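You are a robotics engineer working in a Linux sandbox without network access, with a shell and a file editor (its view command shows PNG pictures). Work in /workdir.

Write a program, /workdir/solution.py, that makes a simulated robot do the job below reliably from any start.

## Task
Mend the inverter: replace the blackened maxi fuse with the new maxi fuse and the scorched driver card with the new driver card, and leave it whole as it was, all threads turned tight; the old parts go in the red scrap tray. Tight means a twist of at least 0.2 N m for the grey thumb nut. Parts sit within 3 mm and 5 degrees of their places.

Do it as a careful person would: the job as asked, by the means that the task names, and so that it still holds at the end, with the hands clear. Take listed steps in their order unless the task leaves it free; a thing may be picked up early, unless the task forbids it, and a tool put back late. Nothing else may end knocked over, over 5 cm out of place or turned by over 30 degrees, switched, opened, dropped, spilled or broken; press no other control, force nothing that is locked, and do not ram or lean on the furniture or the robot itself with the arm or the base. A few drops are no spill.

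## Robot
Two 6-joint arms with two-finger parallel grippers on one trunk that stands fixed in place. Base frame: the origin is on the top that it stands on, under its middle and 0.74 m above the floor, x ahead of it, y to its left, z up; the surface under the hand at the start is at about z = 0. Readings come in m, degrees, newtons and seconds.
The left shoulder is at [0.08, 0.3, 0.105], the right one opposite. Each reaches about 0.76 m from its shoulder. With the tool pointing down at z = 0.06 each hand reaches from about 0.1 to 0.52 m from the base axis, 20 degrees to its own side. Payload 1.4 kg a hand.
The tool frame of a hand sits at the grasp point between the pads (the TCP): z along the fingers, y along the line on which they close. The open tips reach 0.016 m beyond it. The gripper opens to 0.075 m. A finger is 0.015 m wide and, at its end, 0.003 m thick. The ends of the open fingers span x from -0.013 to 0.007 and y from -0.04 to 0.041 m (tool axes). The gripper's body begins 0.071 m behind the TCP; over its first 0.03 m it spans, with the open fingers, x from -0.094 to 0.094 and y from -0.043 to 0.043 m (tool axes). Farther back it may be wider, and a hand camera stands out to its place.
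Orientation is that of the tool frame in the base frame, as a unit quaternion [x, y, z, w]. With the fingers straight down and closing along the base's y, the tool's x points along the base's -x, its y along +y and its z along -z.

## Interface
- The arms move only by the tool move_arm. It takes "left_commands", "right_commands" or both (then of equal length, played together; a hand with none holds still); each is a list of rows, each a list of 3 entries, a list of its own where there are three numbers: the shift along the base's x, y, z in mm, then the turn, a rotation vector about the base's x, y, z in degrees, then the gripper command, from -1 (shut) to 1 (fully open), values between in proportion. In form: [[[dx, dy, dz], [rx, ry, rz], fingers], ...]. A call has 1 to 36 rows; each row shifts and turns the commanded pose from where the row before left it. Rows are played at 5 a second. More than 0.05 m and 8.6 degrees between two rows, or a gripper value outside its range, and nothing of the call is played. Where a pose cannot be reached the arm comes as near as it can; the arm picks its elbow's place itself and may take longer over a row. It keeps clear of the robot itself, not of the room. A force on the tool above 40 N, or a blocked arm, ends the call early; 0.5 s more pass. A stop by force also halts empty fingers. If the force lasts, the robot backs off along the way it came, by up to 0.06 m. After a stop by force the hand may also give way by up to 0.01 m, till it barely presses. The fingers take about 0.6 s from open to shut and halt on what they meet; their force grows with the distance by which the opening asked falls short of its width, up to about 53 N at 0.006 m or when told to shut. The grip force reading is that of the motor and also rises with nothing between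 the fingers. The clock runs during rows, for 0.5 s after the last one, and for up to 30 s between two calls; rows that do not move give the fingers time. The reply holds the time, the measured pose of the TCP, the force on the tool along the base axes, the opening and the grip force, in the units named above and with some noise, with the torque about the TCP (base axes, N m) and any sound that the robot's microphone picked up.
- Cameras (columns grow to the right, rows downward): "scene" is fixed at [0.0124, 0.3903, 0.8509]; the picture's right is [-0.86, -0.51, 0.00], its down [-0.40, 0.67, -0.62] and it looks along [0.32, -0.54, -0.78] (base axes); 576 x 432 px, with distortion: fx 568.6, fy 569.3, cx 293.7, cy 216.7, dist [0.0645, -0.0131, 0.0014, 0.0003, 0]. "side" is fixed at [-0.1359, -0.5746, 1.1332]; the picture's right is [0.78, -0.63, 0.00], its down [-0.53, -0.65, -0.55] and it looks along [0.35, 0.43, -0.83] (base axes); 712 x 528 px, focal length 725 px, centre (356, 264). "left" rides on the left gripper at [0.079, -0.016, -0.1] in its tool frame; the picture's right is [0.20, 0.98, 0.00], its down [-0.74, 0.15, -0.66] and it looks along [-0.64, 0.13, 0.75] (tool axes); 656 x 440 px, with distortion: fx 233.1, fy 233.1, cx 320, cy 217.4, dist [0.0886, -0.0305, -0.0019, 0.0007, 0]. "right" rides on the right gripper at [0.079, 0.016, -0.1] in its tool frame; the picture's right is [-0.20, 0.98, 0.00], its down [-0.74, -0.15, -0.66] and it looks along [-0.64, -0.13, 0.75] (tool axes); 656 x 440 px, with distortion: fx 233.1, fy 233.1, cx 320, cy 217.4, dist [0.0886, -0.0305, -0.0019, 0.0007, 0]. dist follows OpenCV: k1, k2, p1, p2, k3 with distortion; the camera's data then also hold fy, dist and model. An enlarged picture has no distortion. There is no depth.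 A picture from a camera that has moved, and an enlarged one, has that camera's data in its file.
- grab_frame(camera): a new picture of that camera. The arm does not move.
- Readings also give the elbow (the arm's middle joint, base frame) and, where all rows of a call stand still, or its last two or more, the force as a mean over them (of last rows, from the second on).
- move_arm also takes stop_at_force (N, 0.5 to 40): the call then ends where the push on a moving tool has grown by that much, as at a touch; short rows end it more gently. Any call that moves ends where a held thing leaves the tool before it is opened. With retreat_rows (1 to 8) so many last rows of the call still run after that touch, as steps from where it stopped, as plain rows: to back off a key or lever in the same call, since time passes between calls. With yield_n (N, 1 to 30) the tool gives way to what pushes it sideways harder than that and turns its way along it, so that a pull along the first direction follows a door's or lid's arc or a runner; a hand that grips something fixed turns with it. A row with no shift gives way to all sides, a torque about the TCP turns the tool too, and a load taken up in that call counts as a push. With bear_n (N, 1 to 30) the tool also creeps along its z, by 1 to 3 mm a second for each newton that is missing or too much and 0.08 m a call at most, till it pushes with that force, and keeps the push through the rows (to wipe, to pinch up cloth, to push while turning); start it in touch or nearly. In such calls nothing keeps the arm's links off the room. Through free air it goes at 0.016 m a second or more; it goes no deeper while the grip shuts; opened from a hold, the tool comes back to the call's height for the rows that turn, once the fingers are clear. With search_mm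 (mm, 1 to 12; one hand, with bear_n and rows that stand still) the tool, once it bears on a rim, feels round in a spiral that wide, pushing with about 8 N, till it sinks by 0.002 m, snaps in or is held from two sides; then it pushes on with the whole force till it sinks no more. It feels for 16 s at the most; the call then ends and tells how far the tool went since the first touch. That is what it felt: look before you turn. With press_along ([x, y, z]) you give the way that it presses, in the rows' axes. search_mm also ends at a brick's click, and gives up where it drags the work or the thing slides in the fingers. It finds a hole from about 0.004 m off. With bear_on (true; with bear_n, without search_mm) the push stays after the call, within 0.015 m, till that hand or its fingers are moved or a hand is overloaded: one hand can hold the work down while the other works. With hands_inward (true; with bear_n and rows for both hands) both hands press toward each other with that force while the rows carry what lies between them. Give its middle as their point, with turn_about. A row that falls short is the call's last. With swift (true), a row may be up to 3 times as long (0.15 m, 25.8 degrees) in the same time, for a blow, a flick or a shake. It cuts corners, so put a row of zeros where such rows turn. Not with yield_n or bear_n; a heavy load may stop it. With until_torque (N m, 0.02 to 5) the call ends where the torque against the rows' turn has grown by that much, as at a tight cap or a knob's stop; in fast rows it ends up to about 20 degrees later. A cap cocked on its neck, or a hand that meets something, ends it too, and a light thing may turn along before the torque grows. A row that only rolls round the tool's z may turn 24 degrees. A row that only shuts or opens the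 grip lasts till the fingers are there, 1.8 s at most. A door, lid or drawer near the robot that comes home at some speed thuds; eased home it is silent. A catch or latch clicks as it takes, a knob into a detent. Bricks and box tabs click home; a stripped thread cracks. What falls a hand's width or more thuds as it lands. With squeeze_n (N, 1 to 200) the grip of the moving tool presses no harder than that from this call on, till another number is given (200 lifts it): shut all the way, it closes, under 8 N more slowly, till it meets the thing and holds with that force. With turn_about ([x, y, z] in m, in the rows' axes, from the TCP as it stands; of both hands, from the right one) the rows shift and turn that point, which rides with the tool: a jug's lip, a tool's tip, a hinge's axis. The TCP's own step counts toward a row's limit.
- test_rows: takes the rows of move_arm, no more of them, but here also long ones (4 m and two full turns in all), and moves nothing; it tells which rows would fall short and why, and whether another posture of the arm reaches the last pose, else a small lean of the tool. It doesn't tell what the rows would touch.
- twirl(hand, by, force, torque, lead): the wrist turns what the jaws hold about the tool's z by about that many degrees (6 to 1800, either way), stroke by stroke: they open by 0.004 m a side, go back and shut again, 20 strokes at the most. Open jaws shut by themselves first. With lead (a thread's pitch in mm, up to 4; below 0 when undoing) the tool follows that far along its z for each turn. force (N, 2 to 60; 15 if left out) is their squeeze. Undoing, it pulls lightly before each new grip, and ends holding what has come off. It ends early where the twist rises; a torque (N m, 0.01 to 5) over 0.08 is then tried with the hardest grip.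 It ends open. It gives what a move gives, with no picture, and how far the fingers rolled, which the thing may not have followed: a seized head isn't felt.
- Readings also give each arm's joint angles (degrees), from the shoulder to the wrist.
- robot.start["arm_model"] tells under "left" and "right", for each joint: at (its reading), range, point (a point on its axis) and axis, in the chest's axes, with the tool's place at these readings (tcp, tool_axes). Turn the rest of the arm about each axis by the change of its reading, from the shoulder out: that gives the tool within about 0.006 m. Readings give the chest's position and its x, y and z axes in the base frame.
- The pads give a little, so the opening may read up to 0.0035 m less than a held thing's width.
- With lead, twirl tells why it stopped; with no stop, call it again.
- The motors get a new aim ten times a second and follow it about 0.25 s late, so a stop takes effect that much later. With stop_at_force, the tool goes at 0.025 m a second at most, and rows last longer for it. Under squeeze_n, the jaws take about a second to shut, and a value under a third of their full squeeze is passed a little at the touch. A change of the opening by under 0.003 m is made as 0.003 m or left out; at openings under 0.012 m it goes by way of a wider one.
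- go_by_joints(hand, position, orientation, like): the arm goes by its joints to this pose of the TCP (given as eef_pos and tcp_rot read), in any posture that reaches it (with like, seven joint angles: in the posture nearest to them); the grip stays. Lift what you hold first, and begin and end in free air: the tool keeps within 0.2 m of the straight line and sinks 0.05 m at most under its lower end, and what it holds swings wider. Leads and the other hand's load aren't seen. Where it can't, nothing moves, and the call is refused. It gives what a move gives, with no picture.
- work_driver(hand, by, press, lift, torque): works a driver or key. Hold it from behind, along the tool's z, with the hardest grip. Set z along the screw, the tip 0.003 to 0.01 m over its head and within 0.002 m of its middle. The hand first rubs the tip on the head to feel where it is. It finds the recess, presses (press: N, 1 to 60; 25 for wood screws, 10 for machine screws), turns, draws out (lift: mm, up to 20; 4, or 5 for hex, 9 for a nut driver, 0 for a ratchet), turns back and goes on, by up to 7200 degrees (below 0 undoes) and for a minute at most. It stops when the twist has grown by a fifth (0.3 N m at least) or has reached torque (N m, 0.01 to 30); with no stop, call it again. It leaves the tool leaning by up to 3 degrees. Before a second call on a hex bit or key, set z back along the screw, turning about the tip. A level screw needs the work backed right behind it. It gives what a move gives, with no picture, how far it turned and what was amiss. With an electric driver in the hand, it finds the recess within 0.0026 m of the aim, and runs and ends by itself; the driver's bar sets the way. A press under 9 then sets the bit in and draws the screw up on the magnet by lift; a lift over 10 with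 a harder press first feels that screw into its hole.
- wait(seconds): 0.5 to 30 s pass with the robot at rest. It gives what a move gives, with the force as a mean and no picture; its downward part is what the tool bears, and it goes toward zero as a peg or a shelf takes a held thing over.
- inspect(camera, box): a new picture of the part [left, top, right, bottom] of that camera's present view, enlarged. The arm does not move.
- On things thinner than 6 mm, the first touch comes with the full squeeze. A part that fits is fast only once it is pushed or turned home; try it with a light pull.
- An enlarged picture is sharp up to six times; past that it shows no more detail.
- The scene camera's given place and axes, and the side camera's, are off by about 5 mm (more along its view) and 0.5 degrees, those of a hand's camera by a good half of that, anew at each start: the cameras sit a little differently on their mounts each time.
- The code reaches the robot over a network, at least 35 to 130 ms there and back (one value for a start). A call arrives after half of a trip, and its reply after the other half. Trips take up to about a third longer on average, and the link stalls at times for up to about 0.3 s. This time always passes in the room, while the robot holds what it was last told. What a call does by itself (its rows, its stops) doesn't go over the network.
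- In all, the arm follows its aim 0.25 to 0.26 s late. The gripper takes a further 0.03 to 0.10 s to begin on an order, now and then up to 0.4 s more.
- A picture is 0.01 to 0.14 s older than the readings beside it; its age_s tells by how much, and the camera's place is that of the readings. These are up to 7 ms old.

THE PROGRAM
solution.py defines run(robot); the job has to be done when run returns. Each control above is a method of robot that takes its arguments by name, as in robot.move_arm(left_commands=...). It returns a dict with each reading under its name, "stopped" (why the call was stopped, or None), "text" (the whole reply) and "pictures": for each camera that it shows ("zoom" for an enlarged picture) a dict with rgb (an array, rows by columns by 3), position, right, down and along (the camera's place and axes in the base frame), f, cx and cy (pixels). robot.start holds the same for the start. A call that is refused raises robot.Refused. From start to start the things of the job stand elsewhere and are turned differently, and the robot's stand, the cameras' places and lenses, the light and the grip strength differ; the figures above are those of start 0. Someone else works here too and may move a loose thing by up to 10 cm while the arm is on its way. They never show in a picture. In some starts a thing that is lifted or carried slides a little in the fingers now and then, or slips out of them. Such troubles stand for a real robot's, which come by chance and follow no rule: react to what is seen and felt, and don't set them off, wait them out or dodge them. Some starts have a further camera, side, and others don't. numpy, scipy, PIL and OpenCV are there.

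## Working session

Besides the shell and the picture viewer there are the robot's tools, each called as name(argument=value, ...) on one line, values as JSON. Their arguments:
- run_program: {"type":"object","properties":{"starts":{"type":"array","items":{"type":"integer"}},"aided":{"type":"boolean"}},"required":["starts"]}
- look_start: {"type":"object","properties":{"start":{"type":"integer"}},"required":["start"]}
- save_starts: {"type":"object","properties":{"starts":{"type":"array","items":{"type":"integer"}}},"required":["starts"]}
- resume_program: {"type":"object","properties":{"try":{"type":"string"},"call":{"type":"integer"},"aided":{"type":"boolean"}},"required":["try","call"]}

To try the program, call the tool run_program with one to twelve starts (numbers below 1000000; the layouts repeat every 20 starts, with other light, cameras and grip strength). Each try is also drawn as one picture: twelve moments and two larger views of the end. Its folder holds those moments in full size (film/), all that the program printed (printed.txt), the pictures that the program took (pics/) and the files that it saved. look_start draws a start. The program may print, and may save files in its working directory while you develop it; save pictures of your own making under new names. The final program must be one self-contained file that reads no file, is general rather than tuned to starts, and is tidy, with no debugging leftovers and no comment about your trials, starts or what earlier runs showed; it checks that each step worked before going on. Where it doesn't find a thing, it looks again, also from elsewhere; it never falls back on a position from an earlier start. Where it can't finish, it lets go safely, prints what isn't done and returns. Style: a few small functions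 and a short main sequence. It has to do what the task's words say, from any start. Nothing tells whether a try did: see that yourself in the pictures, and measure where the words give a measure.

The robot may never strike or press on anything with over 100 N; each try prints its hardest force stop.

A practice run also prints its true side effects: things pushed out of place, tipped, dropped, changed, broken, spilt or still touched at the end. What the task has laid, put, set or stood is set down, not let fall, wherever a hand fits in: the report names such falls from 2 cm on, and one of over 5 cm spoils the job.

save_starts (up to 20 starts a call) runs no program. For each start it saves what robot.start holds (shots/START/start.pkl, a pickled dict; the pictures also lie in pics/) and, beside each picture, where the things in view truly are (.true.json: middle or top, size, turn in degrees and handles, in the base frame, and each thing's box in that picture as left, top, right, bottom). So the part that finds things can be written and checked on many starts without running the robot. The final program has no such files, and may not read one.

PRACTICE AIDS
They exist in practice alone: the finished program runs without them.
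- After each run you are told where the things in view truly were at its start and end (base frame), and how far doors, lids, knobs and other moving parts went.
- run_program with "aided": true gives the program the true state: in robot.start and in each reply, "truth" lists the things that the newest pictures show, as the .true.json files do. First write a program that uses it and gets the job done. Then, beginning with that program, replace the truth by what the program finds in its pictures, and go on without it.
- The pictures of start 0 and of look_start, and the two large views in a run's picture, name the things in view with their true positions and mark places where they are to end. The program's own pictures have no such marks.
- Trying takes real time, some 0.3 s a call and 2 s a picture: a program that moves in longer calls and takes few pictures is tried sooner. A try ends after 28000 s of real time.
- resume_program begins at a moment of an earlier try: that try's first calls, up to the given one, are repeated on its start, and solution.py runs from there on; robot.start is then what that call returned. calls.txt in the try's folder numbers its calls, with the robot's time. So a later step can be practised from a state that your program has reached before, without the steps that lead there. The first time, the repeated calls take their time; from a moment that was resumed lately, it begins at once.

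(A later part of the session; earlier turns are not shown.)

```bash
cd /workdir; wc -l dev/*.py; cat mk.sh
```

```text
    43 dev/base0.py
   683 dev/core.py
   644 dev/core_old.py
   101 dev/dbg.py
    25 dev/dl.py
    25 dev/e1.py
    29 dev/e10.py
    19 dev/e11.py
    19 dev/e12.py
    19 dev/e13.py
    40 dev/e14.py
    23 dev/e2.py
    15 dev/e3.py
    22 dev/e4.py
    18 dev/e5.py
    15 dev/e6.py
    26 dev/e7.py
    12 dev/e8.py
    17 dev/e9.py
   270 dev/job.py
    77 dev/job0.py
    57 dev/job1.py
    61 dev/kin.py
    18 dev/kin0.py
    99 dev/new.py
    30 dev/off.py
   103 dev/parts.py
     1 dev/r.py
   149 dev/things.py
    78 dev/vis0.py
  2738 total
#!/bin/bash
# usage: mk.sh files... -> solution.py
cd /workdir; : > solution.py
for f in "$@"; do sed '/^if __name__==/,$d' $f >> solution.py; done
```

```bash
cd /workdir; cat dev/core.py
```

```text
import functools
import itertools

import cv2
import numpy as np
from scipy.optimize import least_squares
from scipy.spatial import ConvexHull
from scipy.spatial.transform import Rotation

# ---------------------------------------------------------------- geometry (mm, degrees)

X, Y, Z = np.eye(3)


def turn(vector):
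    return cv2.Rodrigues(np.radians(np.array(vector, float)))[0]


def angles(rotation):
    return np.degrees(Rotation.from_matrix(rotation).as_rotvec())


def pose(place=(0, 0, 0), rotation=np.eye(3)):
    result = np.eye(4)
    result[:3, :3], result[:3, 3] = rotation, place
    return result


def twist(six):
    return pose(six[:3], turn(six[3:]))


def untwist(frame):
    return np.r_[frame[:3, 3], angles(frame[:3, :3])]


def inv(frame):
    return pose(-frame[:3, :3].T @ frame[:3, 3], frame[:3, :3].T)


def apply(frame, points):
    return np.asarray(points, float) @ frame[:3, :3].T + frame[:3, 3]


def shifted(frame, by):
    return pose(frame[:3, 3] + by, frame[:3, :3])


def tool(place, yaw=0, pitch=0):
    """Fingers down with the camera behind them, leaned forward by pitch, then headed along yaw."""
    return pose(place, turn(Z * yaw) @ turn(Y * (180 - pitch)))


def heading(vector):
    return np.degrees(np.arctan2(vector[1], vector[0]))


def wrap(angle, period=360):
    return (angle + period / 2) % period - period / 2


norm = np.linalg.norm

# ---------------------------------------------------------------- the arm's kinematics

LOW = np.array([-148, -88, 2, -88, 2, -118.])
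HIGH = np.array([173, 118, 175, 88, 178, 118.])
UPPER_ARM, FOREARM, WRIST, TOOL = 264., np.array([245., 0, 60]), 74., np.array([44, 0, 166.4])
DEAD_BAND = np.outer([-1, 1], [.38, .8, .65, .52, .6, .6])
PLAY = np.array([.17, .04, .03, .06, .1, .14])
STIFFNESS = np.radians([80, 80, 80, 10, 10, 10])
SAFE = 138
APEX = np.array([7., 0, 13])


def forward(side, q):
    """Tool pose in the frame of the arm's foot; side is 1 for the right arm and -1 for the left."""
    rotation = turn(Z * side * q[0])
    place = rotation @ (20 * X)
    for pitch, link in ((q[1], UPPER_ARM * Z), (q[2] - 90, FOREARM), (q[3], WRIST * X)):
        rotation = rotation @ turn(Y * pitch)
        place = place + rotation @ link
    rotation = rotation @ turn(Z * side * (90 - q[4])) @ turn(X * side * q[5]) @ turn(Y * 90)
    return pose(place + rotation @ TOOL, rotation)


def inverse(side, frame):
    """Joint angles for a tool pose; beyond the arm's length the elbow is put outside its range."""
    wrist = apply(frame, -TOOL)
    yaw = heading(wrist)
    local = turn(-Z * yaw) @ frame[:3, :3]
    pitch = np.degrees(np.arctan2(-local[2, 2], local[0, 2]))
    bend = np.degrees(np.arcsin(np.clip(local[1, 2], -1, 1)))
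    joint = np.array([norm(wrist[:2]) - 20, 0, wrist[2]]) - turn(Y * pitch) @ (WRIST * X)
    cosine = (UPPER_ARM ** 2 + joint @ joint - FOREARM @ FOREARM) / (2 * UPPER_ARM * norm(joint))
    shoulder = np.degrees(np.arctan2(joint[0], joint[2]) - np.arccos(np.clip(cosine, -1, 1)))
    fore = joint - turn(Y * shoulder) @ (UPPER_ARM * Z)
    slope = np.degrees(np.arctan2(FOREARM[2], FOREARM[0]) - np.arctan2(fore[2], fore[0]))
    rest = (turn(Y * pitch) @ turn(Z * bend)).T @ local
    elbow = slope - shoulder + 90 - 1000 * max(0, abs(cosine) - 1)
    return np.array([side * yaw, shoulder, elbow, wrap(pitch - slope), 90 - side * bend, side * heading(rest[1:, 1])])


def margin(q):
    return min((q - LOW).min(), (HIGH - q).min())

# ---------------------------------------------------------------- pictures


class Picture:
    def __init__(self, data):
        self.rgb = data['rgb'].astype(np.float32)
        self.size = np.array(self.rgb.shape[1::-1])
        self.focal = np.array([data['f'], data.get('fy', data['f'])])
        self.centre = np.array([data['cx'], data['cy']])
        self.dist = np.array(data.get('dist', np.zeros(5)), float)
        axes = Rotation.from_matrix(np.array([data['right'], data['down'], data['along']]).T)
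        self.frame = pose(1000 * np.array(data['position']), axes.as_matrix())

    def pixels(self, local):
        depth = np.maximum(local[..., 2], 1e-3)
        x, y = np.clip(local[..., 0] / depth, -3, 3), np.clip(local[..., 1] / depth, -3, 3)
        k1, k2, p1, p2 = self.dist[:4]
        r = np.minimum(x * x + y * y, 3)
        k = 1 + k1 * r + k2 * r * r
        return np.stack([x * k + 2 * p1 * x * y + p2 * (r + 2 * x * x),
                         y * k + 2 * p2 * x * y + p1 * (r + 2 * y * y)], -1) * self.focal + self.centre

    def project(self, points):
        return self.pixels(apply(inv(self.frame), points))

    def inside(self, pixels, border=3):
        return ((pixels > border) & (pixels < self.size - 1 - border)).all(-1)

    def rays(self, pixels):
        flat = (np.reshape(pixels, (-1, 1, 2)).astype(float) - self.centre) / self.focal
        flat = cv2.undistortPoints(flat, np.eye(3), self.dist)[:, 0]
        return np.c_[flat, np.ones(len(flat))]

    def on_level(self, pixels, height):
        rays = self.rays(pixels) @ self.frame[:3, :3].T
        return self.frame[:3, 3] + rays * ((height - self.frame[2, 3]) / rays[:, 2])[:, None]


def sample(image, pixels):
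    pixels = pixels.astype(np.float32)
    return cv2.remap(image, pixels[..., 0], pixels[..., 1], cv2.INTER_LINEAR)


def blur(image, sigma):
    return cv2.GaussianBlur(image, (0, 0), sigma)

# ---------------------------------------------------------------- fitting wire models to pictures


def line(start, end, step=2., trim=0.):
    """Points along a line, each with the line's direction."""
    start, end = np.array(start, float), np.array(end, float)
    length = norm(end - start)
    count = max(1, int((length - 2 * trim) / step))
    along = trim + (np.arange(count) + .5) * (length - 2 * trim) / count
    return np.c_[start + along[:, None] * (end - start) / length, np.tile((end - start) / length, (count, 1))]


def rectangle(x0, x1, y0, y1, z, step=2., trim=0.):
    corners = [(x0, y0, z), (x1, y0, z), (x1, y1, z), (x0, y1, z)]
    return np.vstack([line(corners[k - 1], corners[k], step, trim) for k in range(4)])


def circle(centre, radius, count=24):
    angle = np.arange(count) * 2 * np.pi / count
    return np.c_[centre + radius * np.c_[np.cos(angle), np.sin(angle), 0 * angle],
                 -np.sin(angle), np.cos(angle), 0 * angle]


def outline(picture, view, wires):
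    """Where the wires fall in the picture, their normals there, and which are in view."""
    local = apply(view, wires[:, :3])
    pixels = picture.pixels(local)
    along = picture.pixels(local + .3 * wires[:, 3:6] @ view[:3, :3].T) - pixels
    along /= norm(along, axis=1, keepdims=True) + 1e-9
    seen = picture.inside(pixels) & (local[:, 2] > 20) & (norm(local[:, :2], axis=1) < 1.7 * local[:, 2])
    return pixels, along[:, ::-1] * [-1, 1], seen


def peaks(profile, offsets, least):
    """Offset of each row's best peak, nearer ones preferred, and whether it is strong enough."""
    rows = np.arange(len(profile))
    best = np.argmax(profile * (1 - .4 * abs(offsets) / offsets[-1]), 1)
    inner = np.clip(best, 2, len(offsets) - 3)
    before, peak, after = profile[rows, inner - 2], profile[rows, inner], profile[rows, inner + 2]
    fine = np.clip((before - after) / np.minimum(before - 2 * peak + after, -1e-6), -2, 2)
    return offsets[inner] + fine * (offsets[1] - offsets[0]), (best == inner) & (peak > least) & (before * after > 0)


def fit(picture, start, spread, match, reaches, noise=.5, change=np.zeros(6)):
    """Refine a model's pose in the camera frame. spread is the covariance of a twist in the model's axes.

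    match(view, reach) gives model points, the pixels that they were found at, and the normals there.
    Returns the twist, its covariance and the number of points that agree.
    """
    prior = np.linalg.inv(spread)
    for reach in reaches:
        points, found, normals = match(start @ twist(change), reach)
        scale = max(reach / 5, noise)
        for _ in range(4):
            view = start @ twist(change)
            local = apply(view, points)
            pixels = picture.pixels(local)
            miss = ((pixels - found) * normals).sum(1)
            pull = ((picture.pixels(local + .01 * view[:3, :3].T[:, None]) - pixels) * normals).sum(2).T / .01
            slopes = np.c_[pull @ turn(change[3:]).T, np.radians(np.cross(points, pull))]
            weights = 1 / (scale * (1 + (miss / scale) ** 2)) ** 2
            information = slopes.T @ (slopes * weights[:, None]) + prior
            change = change - np.linalg.solve(information, slopes.T @ (weights * miss) + prior @ change)
    return change, np.linalg.inv(information), int((abs(miss) < 1.5 * scale).sum())


BOARD_LINES = np.vstack(
    [rectangle(*sides, 8, 4, 6) for sides in ((-110, 210, -380, 380), (-80, 56, 142, 348), (86, 190, 167, 323),
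                                             (-20, 84, -287, -143), (-79, -45, -273, -137))]
    + [circle((118, y, 8), 15) for y in (-84, -28, 28, 84)])


def painted_lines(picture):
    """How much each pixel looks like a light line on the blue board."""
    smooth = blur(picture.rgb, .6)
    width = 2 * int(picture.focal[0] / 75) + 1
    ground = cv2.morphologyEx(smooth, cv2.MORPH_OPEN, np.ones((width, width), np.uint8))
    red, green, blue = ground.transpose(2, 0, 1) + 1
    board = (red < .93 * green) & (red > .5 * green) & (blue > .98 * green) & (blue < 1.35 * green) & (green > 45)
    return (smooth[..., 0] - red + 1) / (green + 20) * cv2.dilate(board.astype(np.uint8), None)


def match_board(picture, lines, origin):
    wires = BOARD_LINES.copy()
    wires[:, :3], wires[:, 3:] = apply(origin, wires[:, :3]), wires[:, 3:] @ origin[:3, :3].T
    border = (abs(BOARD_LINES[:, 0] - 50) == 160) | (abs(BOARD_LINES[:, 1]) == 380)

    def match(view, reach):
        pixels, normals, seen = outline(picture, view, wires)
        aside = picture.pixels(apply(view, wires[:, :3] + np.cross(wires[:, 3:], origin[:3, 2]))) - pixels
        if reach < 4:
            seen &= abs((aside * normals).sum(1)) > np.where(border, .75, .35)
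        offsets = np.arange(-reach, reach + .1, .5)
        offset, strong = peaks(sample(lines, pixels[:, None] + normals[:, None] * offsets[:, None]), offsets, .07)
        return wires[seen & strong, :3], (pixels + normals * offset[:, None])[seen & strong], normals[seen & strong]
    return match


def likely_turns(picture, lines, span):
    """Turns of the camera that lay the board's lines best on those in the picture."""
    nearness = np.exp(-cv2.distanceTransform((lines < .12).astype(np.uint8), cv2.DIST_L2, 3) ** 2 / 18)
    view = inv(picture.frame)
    local = apply(view, BOARD_LINES[outline(picture, view, BOARD_LINES)[2], :3][::3])
    steps = np.arange(-span, span + .1)
    turns = Rotation.from_rotvec(np.stack(np.meshgrid(steps, steps, steps[::2]), -1).reshape(-1, 3), degrees=True)
    score = sample(nearness, picture.pixels(local @ turns.as_matrix())).sum(1)
    return [pose(rotation=turns[k].as_matrix()) for k in np.argsort(-score)[:6]]


def plan_view(picture, image, xs, ys, height):
    """An image of a picture's size, laid flat on a level; its rows run along x and its columns along y."""
    return sample(image, picture.project(np.stack(np.broadcast_arrays(xs[:, None], ys, height), -1)))


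def find_board(picture):
    """The board's level pose as a fixed camera has it, that camera's pose on the board, and the points that agree."""
    lines, xs, ys = painted_lines(picture), np.arange(-100, 900, 4), np.arange(-800, 900, 4)
    seen = blur(np.minimum(plan_view(picture, lines, xs, ys, 8), .2), 1)
    seen, found = seen - blur(seen, 4), []
    for yaw in range(-45, 46):
        cells = np.round(BOARD_LINES[:, :3] @ turn(Z * yaw).T / 4).astype(int)[:, :2]
        low = cells.min(0)
        pattern = np.zeros(cells.max(0) - low + 1, np.float32)
        pattern[tuple((cells - low).T)] = 1
        _, score, _, (column, row) = cv2.minMaxLoc(cv2.matchTemplate(seen, pattern, cv2.TM_CCORR))
        found.append((score, yaw, xs[row] - 4 * low[0], ys[column] - 4 * low[1]))
    _, yaw, x, y = max(found)
    board = pose((x, y, 0), turn(Z * yaw))
    change, _, count = fit(picture, inv(picture.frame) @ board, np.diag(np.square([10, 10, 6, .6, .6, 2])),
                           match_board(picture, lines, np.eye(4)), (6, 4, 3, 2))
    board = board @ twist(change)
    return pose(board[:3, 3] * (X + Y), turn(Z * heading(board[:3, 0]))), inv(board) @ picture.frame, count


def tinted(picture, hues, least):
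    """Mask of the pixels whose hue lies in a range and whose saturation is above least."""
    hue, saturation, value = cv2.cvtColor(blur(picture.rgb, .7), cv2.COLOR_RGB2HSV).transpose(2, 0, 1)
    return ((hue - hues[0]) % 360 < hues[1] - hues[0]) & (saturation > least) & (value > 30)


def patches(picture, mask, height):
    """The patches of a mask, each as the points of its rim on a level, the largest first."""
    rims = cv2.findContours(mask.astype(np.uint8), cv2.RETR_EXTERNAL, cv2.CHAIN_APPROX_NONE)[0]
    rims = [picture.on_level(rim, height)[:, :2].astype(np.float32) for rim in rims
            if len(rim) > 12 and (picture.rays(rim) @ picture.frame[2, :3]).max() < -.2]
    return sorted(rims, key=cv2.contourArea, reverse=True)

# ---------------------------------------------------------------- keeping clear


class Solid:
    """The convex hull of some points."""

    def __init__(self, points):
        self.points, self.hull = points, ConvexHull(points)
        planes = np.unique(self.hull.equations.round(4), axis=0)
        self.normals, self.offsets = planes[:, :3].T, planes[:, 3]

    def distance(self, points):
        return (points @ self.normals + self.offsets).max(-1)

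    def hides(self, points, eye):
        slopes = (eye - points) @ self.normals + 1e-9
        crossings = -(points @ self.normals + self.offsets + .05) / slopes
        return np.where(slopes < 0, crossings, 0).max(1) < np.where(slopes > 0, crossings, 1).min(1)

    def wires(self, step):
        """Points along the edges, each with the edge's direction and the normals of the faces beside it."""
        faces, normals, wires = self.hull.simplices, self.hull.equations[:, :3], []
        for one, others in enumerate(self.hull.neighbors):
            for other in others[(others > one) & (normals[others] @ normals[one] < .999)]:
                points = line(*self.points[np.intersect1d(faces[one], faces[other])], step)
                wires.append(np.c_[points, np.tile(np.r_[normals[one], normals[other]], (len(points), 1))])
        return np.vstack(wires)


def block(x, y, top, bottom, radius=0., bevel=0.):
    """Points on an upright block with half sides x and y, its corners rounded and its rims bevelled."""
    return np.array([(a * (x - radius + (radius - inset) * np.cos(angle)), b * (y - radius + (radius - inset) * np.sin(angle)), z)
                     for z, inset in {(top, bevel), (top - bevel, 0), (bottom + bevel, 0), (bottom, bevel)}
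< truncated lines 333-392 >
...elf.q)) @ self.lens.frame

    def read(self, reply):
        self.reply = reply
        reading = pose(1000 * np.array(reply[self.name + '_eef_pos']),
                       Rotation.from_quat(reply[self.name + '_tcp_rot']).as_matrix())
        before, self.q = self.q, inverse(self.side, inv(self.foot) @ reading)
        self.width = 1000 * reply[self.name + '_width']
        self.force = np.array(reply[self.name + '_wrist_force'])
        self.squeeze = reply[self.name + '_finger_force']
        if before is not None:
            self.slack = np.clip(self.slack + self.q - before, -PLAY, PLAY)
            keep = np.r_[np.ones(18), np.full(6, np.exp(-norm(self.q - before) / 120))]
            self.errors = self.errors * keep
            self.band = DEAD_BAND + (self.band - DEAD_BAND) * keep[-1]
            self.doubt = self.doubt * np.outer(keep, keep) + np.diag((1 - keep ** 2) * self.SPREAD ** 2)
        if self.load:
            self.load.frame = self.true() @ self.held

    def true(self, q=None, errors=None):
        q, errors = self.q if q is None else q, self.errors if errors is None else errors
        arm = forward(self.side, q - np.clip(self.slack + q - self.q, -PLAY, PLAY) + errors[:6])
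        return self.placed @ twist(errors[6:12]) @ arm @ twist(errors[12:18] + errors[18:])

    def joints(self, frame):
        """Motor angles for a true pose, before the gears' play."""
        arm = inv(self.placed @ twist(self.errors[6:12])) @ frame @ inv(twist(self.errors[12:18] + self.errors[18:]))
        return inverse(self.side, arm) - self.errors[:6]

    @property
    def base(self):
        return self.placed @ inv(self.foot)

    @property
    def place(self):
        return self.true()[:3, 3]

    # ---- moving

    def commands(self, path):
        """Commands that draw the joints along a path, each leading by the joint's play and dead band."""
        lead, slack, last, result = self.command - self.q, self.slack, self.q - self.slack, []
        for q in path:
            lead = np.clip(lead + 15 * (q - last), *self.band)
            slack = np.clip(slack + 3 * (q - last), -PLAY, PLAY)
            result.append(q + slack + lead)
            last = q
        return result

    def play(self, commands, rest=2, first=0, **options):
        """Send joint commands as rows of the tool's pose; returns why the arm stopped early, if it did."""
        still = [[0, 0, 0], [0, 0, 0], self.grip]
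        rows, before, scale = [still] * first, forward(self.side, self.command), 3 if options.get('swift') else 1
        for self.command in np.clip(np.reshape(commands, (-1, 6)), LOW + .5, HIGH - .5):
            after = forward(self.side, self.command)
            shift, rotation = after[:3, 3] - before[:3, 3], angles(after[:3, :3] @ before[:3, :3].T)
            parts = int(max(norm(shift) / 48, norm(rotation) / 8.4) / scale) + 1
            rows += [[(shift / parts).tolist(), (rotation / parts).tolist(), self.grip]] * parts
            before = after
        rows += [still] * rest
        for begin in range(0, len(rows), 36):
            self.read(self.robot.move_arm(**{self.name + '_commands': rows[begin:begin + 36]}, **options))
            stopped = self.reply['stopped'] or 'out of reach' in self.reply['text']
            if stopped:
                self.relax()
                return stopped

    def relax(self):
        """Make the arm's command the pose that it has."""
        self.command, reading = self.q, self.foot @ forward(self.side, self.q)
        try:
            self.read(self.robot.go_by_joints(hand=self.name, position=(reading[:3, 3] / 1000).tolist(),
                                              orientation=Rotation.from_matrix(reading[:3, :3]).as_quat().tolist()))
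        except self.robot.Refused:
            pass

    def levers(self, q):
        """How far the tool goes for a degree of each joint."""
        links = [self.true(q + unit)[:3, 3] - self.true(q - unit)[:3, 3] for unit in np.eye(6)]
        return np.array(links) / 2 / (1 - PLAY)[:, None]

    def strain(self, q, force):
        """How far the command has to lie beyond the joint angles q for the tool to push with a force."""
        return np.degrees(self.levers(q)) @ force / 1000 / STIFFNESS

    def follow(self, path, **options):
        return self.play(self.commands(path), **options)

    def push(self, force, path=(), **options):
        """Follow a path, and then press with a force."""
        links = path[-1] if len(path) else self.q - self.slack
        strain = self.strain(links, force)
        *commands, last = self.commands([*path, links + np.clip(strain, -.1, .1)])
        return self.play(commands + [last + strain], **options)

    def bearing(self, place):
        return heading(place - self.placed[:3, 3])

    def eased(self, frame):
        """A tool pose leaned outward as little as the wrist's range asks for."""
        across = turn(Z * self.bearing(frame[:3, 3])) @ Y
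        for _ in range(12):
            q = self.joints(frame)
            excess = 8 if q[2] < LOW[2] else min(q[3] - HIGH[3] + 2.5, 16) / 2
            if excess < .1:
                break
            frame = pose(frame[:3, 3], turn(-across * excess) @ frame[:3, :3])
        return frame

    def room(self, frame):
        return margin(self.joints(frame))

    def shape(self, frame, width):
        """Points on the hand and on the wrist's motor, which stands out from it."""
        wrist = apply(frame, -TOOL)
        across = turn(Z * self.bearing(wrist)) @ Y
        out = np.cross(frame[:3, 2], across) / norm(np.cross(frame[:3, 2], across))
        motor = np.array([(x, y, z) for x in (-25, 10, 45) for y in (-35, 0, 35) for z in (60, 100)])
        return np.vstack([apply(frame, np.vstack(hand_shape(width))), wrist + motor @ [np.cross(out, across), across, out]])

    def solids(self, frame, width):
        return [Solid(apply(frame, points)) for points in hand_shape(width)]

    def fingers(self):
        return [apply(self.true(), finger(self.width, side, (16, 8, -8, -30, -45))) for side in (-1, 1)]

    def clearance(self, frame, width, obstacles):
        """The gap between the hand at a pose and the obstacles or the robot itself."""
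        q, points = self.joints(frame), self.shape(frame, width)
        shoulder = self.placed @ pose(rotation=turn(Z * self.side * q[0])) @ pose(20 * X, turn(Y * q[1]))
        body = [Rod(apply(self.placed, [-105 * Z, 10 * Z]), 42), Rod(apply(shoulder, [0 * Z, UPPER_ARM * Z]), 43),
                Rod(apply(self.base, [-40 * Z, 25 * Z]), 60), Rod(apply(self.base, [0 * Z, 75 * Z]), 46),
                Rod(apply(self.base, [(0, 0, 90), (-170, 0, 600)]), 28)]
        return min(obstacle.distance(points).min() for obstacle in body + obstacles)

    def choose(self, options, obstacles, enough=8.):
        """Of options (cost, opening, poses, ...), the one in reach with the most clearance for its cost."""
        best, chosen = -np.inf, None
        for option in sorted(options, key=lambda option: option[0]):
            cost, width, frames = option[:3]
            if enough - cost > best and min(map(self.room, frames)) > 3:
                gap = min(self.clearance(frame, width, obstacles) for frame in frames)
                if gap > 0 and min(gap, enough) - cost > best:
                    best, chosen = min(gap, enough) - cost, option
        if chosen is None:
            raise Failed(f'the {self.name} hand has no room')
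        self.gap = best + chosen[0]
        return chosen[1:]

    def swing(self, frame, step=7.):
        """Travel through free air, joint by joint but without sinking on the way."""
        frame, start, height = self.eased(frame), self.q - self.slack, self.place[2]
        goal = np.clip(self.joints(frame), LOW + 2, HIGH - 2)
        count = int(max(abs(goal - start)[:5].max(), abs(goal - start)[5] / 2, norm(frame[:3, 3] - self.place) / 5) / step) + 1
        path = []
        for part in np.arange(1, count + 1) / count:
            between = self.true(start + part * (goal - start))
            between[2, 3] = max(between[2, 3], height + part * (frame[2, 3] - height))
            path.append(self.joints(self.eased(between)))
        return self.follow(path[:-1] + [goal], swift=True)

    def glide(self, frame, step=10., **options):
        """Move in a straight line, by about step mm a row."""
        start = self.true()
        shift, rotation = frame[:3, 3] - start[:3, 3], angles(frame[:3, :3] @ start[:3, :3].T)
        count = int(max(norm(shift), 2 * norm(rotation)) / step) + 1
        frames = [pose(start[:3, 3] + part * shift, turn(part * rotation) @ start[:3, :3])
                  for part in np.arange(1, count + 1) / count]
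        return self.follow([self.joints(self.eased(frame)) for frame in frames], **options)

    def rise(self, height, step=15.):
        if self.place[2] < height - 5:
            self.glide(shifted(self.true(), Z * (height - self.place[2])), step, rest=0)

    def travel(self, frame, height=SAFE):
        """Go up, over and down to a pose."""
        self.rise(height)
        self.swing(shifted(frame, Z * max(0, height - frame[2, 3])))
        if frame[2, 3] < height:
            self.glide(frame, 15)

    def settle(self, frame, within=.6, square=.7):
        """Come to rest at a pose in free air, learning on the way how far each joint trails its command."""
        frame = self.eased(frame)
        for _ in range(7):
            before, links, miss = self.q, self.q - self.slack, frame[:3, 3] - self.place
            if norm(angles(frame[:3, :3] @ self.true()[:3, :3].T)) > square:
                change = self.joints(frame) - links
            elif norm(miss) > within:
                levers = self.levers(self.q)[:3]
                change = np.r_[np.linalg.solve(levers.T, miss), 0, 0, 0]
                change[:3] *= abs(change[:3]) * norm(levers, axis=1) > .25
            else:
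                return True
            if self.follow([links + change]):
                break
            lag = self.command - self.q + .1 * np.sign(change) * (abs(self.q - before) < .02)
            self.band = np.clip(np.where([change < -.02, change > .02], lag, self.band), DEAD_BAND - 1.2, DEAD_BAND + 1.2)
        return False

    def opening(self, width):
        """Set the opening that the next rows ask for."""
        self.grip = float(np.clip(width / 37.5 - 1, -1, 1))

    def jaws(self, width):
        self.opening(width)
        self.play([], rest=1)

    # ---- seeing

    def picture(self, box=None):
        reply = self.robot.grab_frame(camera=self.name) if box is None else self.robot.inspect(camera=self.name, box=box)
        picture = Picture(next(iter(reply['pictures'].values())))
        picture.frame = self.true() @ self.mount
        return picture

    def zoom(self, point, radius):
        """An enlarged picture of what lies within radius of a point."""
        self.lens.frame = self.true() @ self.mount
        half = np.clip(radius * self.lens.focal[0] / apply(inv(self.lens.frame), point)[2], 36, 215)
        half = half * self.lens.size / self.lens.size[1]
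        middle = np.clip(self.lens.project(point), half, self.lens.size - half)
        return self.picture([int(value) for value in np.r_[middle - half, middle + half]])

    def learn(self, change, covariance, slopes):
        """Take in a tool twist that a picture gave."""
        spread = slopes @ self.doubt @ slopes.T
        gain = self.doubt @ slopes.T @ np.linalg.inv(spread)
        wanted = self.true() @ twist(change)
        for _ in range(3):
            self.errors = self.errors + gain @ untwist(inv(self.true()) @ wanted)
        self.doubt = self.doubt - gain @ (spread - covariance) @ gain.T

    def slopes(self):
        back = inv(self.true())
        return np.stack([untwist(back @ self.true(errors=self.errors + .01 * unit)) for unit in np.eye(24)], 1) / .01

    def locate(self):
        """Find the hand's true pose from the board's lines; returns the picture."""
        picture, slopes = self.picture(), self.slopes()
        lines, spread = painted_lines(picture), slopes @ self.doubt @ slopes.T
        starts = [np.eye(4)] + (likely_turns(picture, lines, 8) if spread[3:, 3:].trace() > 2 else [])
        fits = []
        for start in starts:
            frame = picture.frame @ start @ inv(self.mount)
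            change, covariance, count = fit(picture, inv(self.mount), spread, match_board(picture, lines, inv(frame)),
                                            (8, 5, 3, 2))
            fits.append((count, frame @ inv(twist(change)), covariance))
        self.count, frame, covariance = max(fits, key=lambda entry: entry[0])
        self.surprise = untwist(inv(self.true()) @ frame)
        if self.count > 80:
            self.learn(self.surprise, covariance, slopes)
        picture.frame = self.true() @ self.mount
        return picture

    def fingertips(self):
        """Rays from the camera to the two fingertips."""
        picture = self.picture([232, 140, 408, 258])
        bright, found = blur(picture.rgb, .8).max(2), []
        for side in (-1, 1):
            x, y = picture.pixels(apply(inv(self.mount), [5, side * (self.width / 2 + 1), 16])).astype(int)
            left, top = max(x - 45, 0), max(y - 45, 0)
            patch = bright[top:y + 45, left:x + 45]
            dark = patch < .6 * np.percentile(patch, 4) + .4 * min(np.percentile(patch[:15], 20), 2.5 * np.percentile(patch, 4))
            dark = cv2.morphologyEx(dark.astype(np.uint8), cv2.MORPH_OPEN, cv2.getStructuringElement(cv2.MORPH_ELLIPSE, (5, 5)))
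            _, labels, stats, _ = cv2.connectedComponentsWithStats(dark)
            rows, columns = np.nonzero(labels == 1 + stats[1:, 4].argmax())
            widths = np.bincount(rows)
            share = np.clip(150 - np.cumsum(widths) + widths, 0, widths) / np.maximum(widths, 1)
            found.append([np.average(columns, weights=share[rows]) + left, np.average(rows, weights=share[rows]) + top])
        return picture.rays(np.array(found))[:, :2]

    def calibrate(self):
        """Find where the camera sits on the hand, from its view of the fingertips over the bare board."""
        views = []
        for width in (75, 50, 25):
            self.jaws(width)
            views.append((self.width, self.fingertips()))

        def mount(five):
            return pose(self.mount[:3, 3] + five[:3], turn([five[3], 0, five[4]]) @ self.mount[:3, :3])

        def misses(five):
            tips = np.array([apply(inv(mount(five)), APEX + np.outer([-1, 1], Y) * (width / 2 + 1.57)) for width, _ in views])
            return np.r_[140 * (tips[..., :2] / tips[..., 2:] - [rays for _, rays in views]).ravel(), .03 * five[3:]]

        result = least_squares(misses, np.zeros(5))
        self.cal = np.r_[result.x, abs(result.fun).max()]
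        if abs(result.fun).max() > .4:
            return False
        self.mount = mount(result.x)
        return True
```

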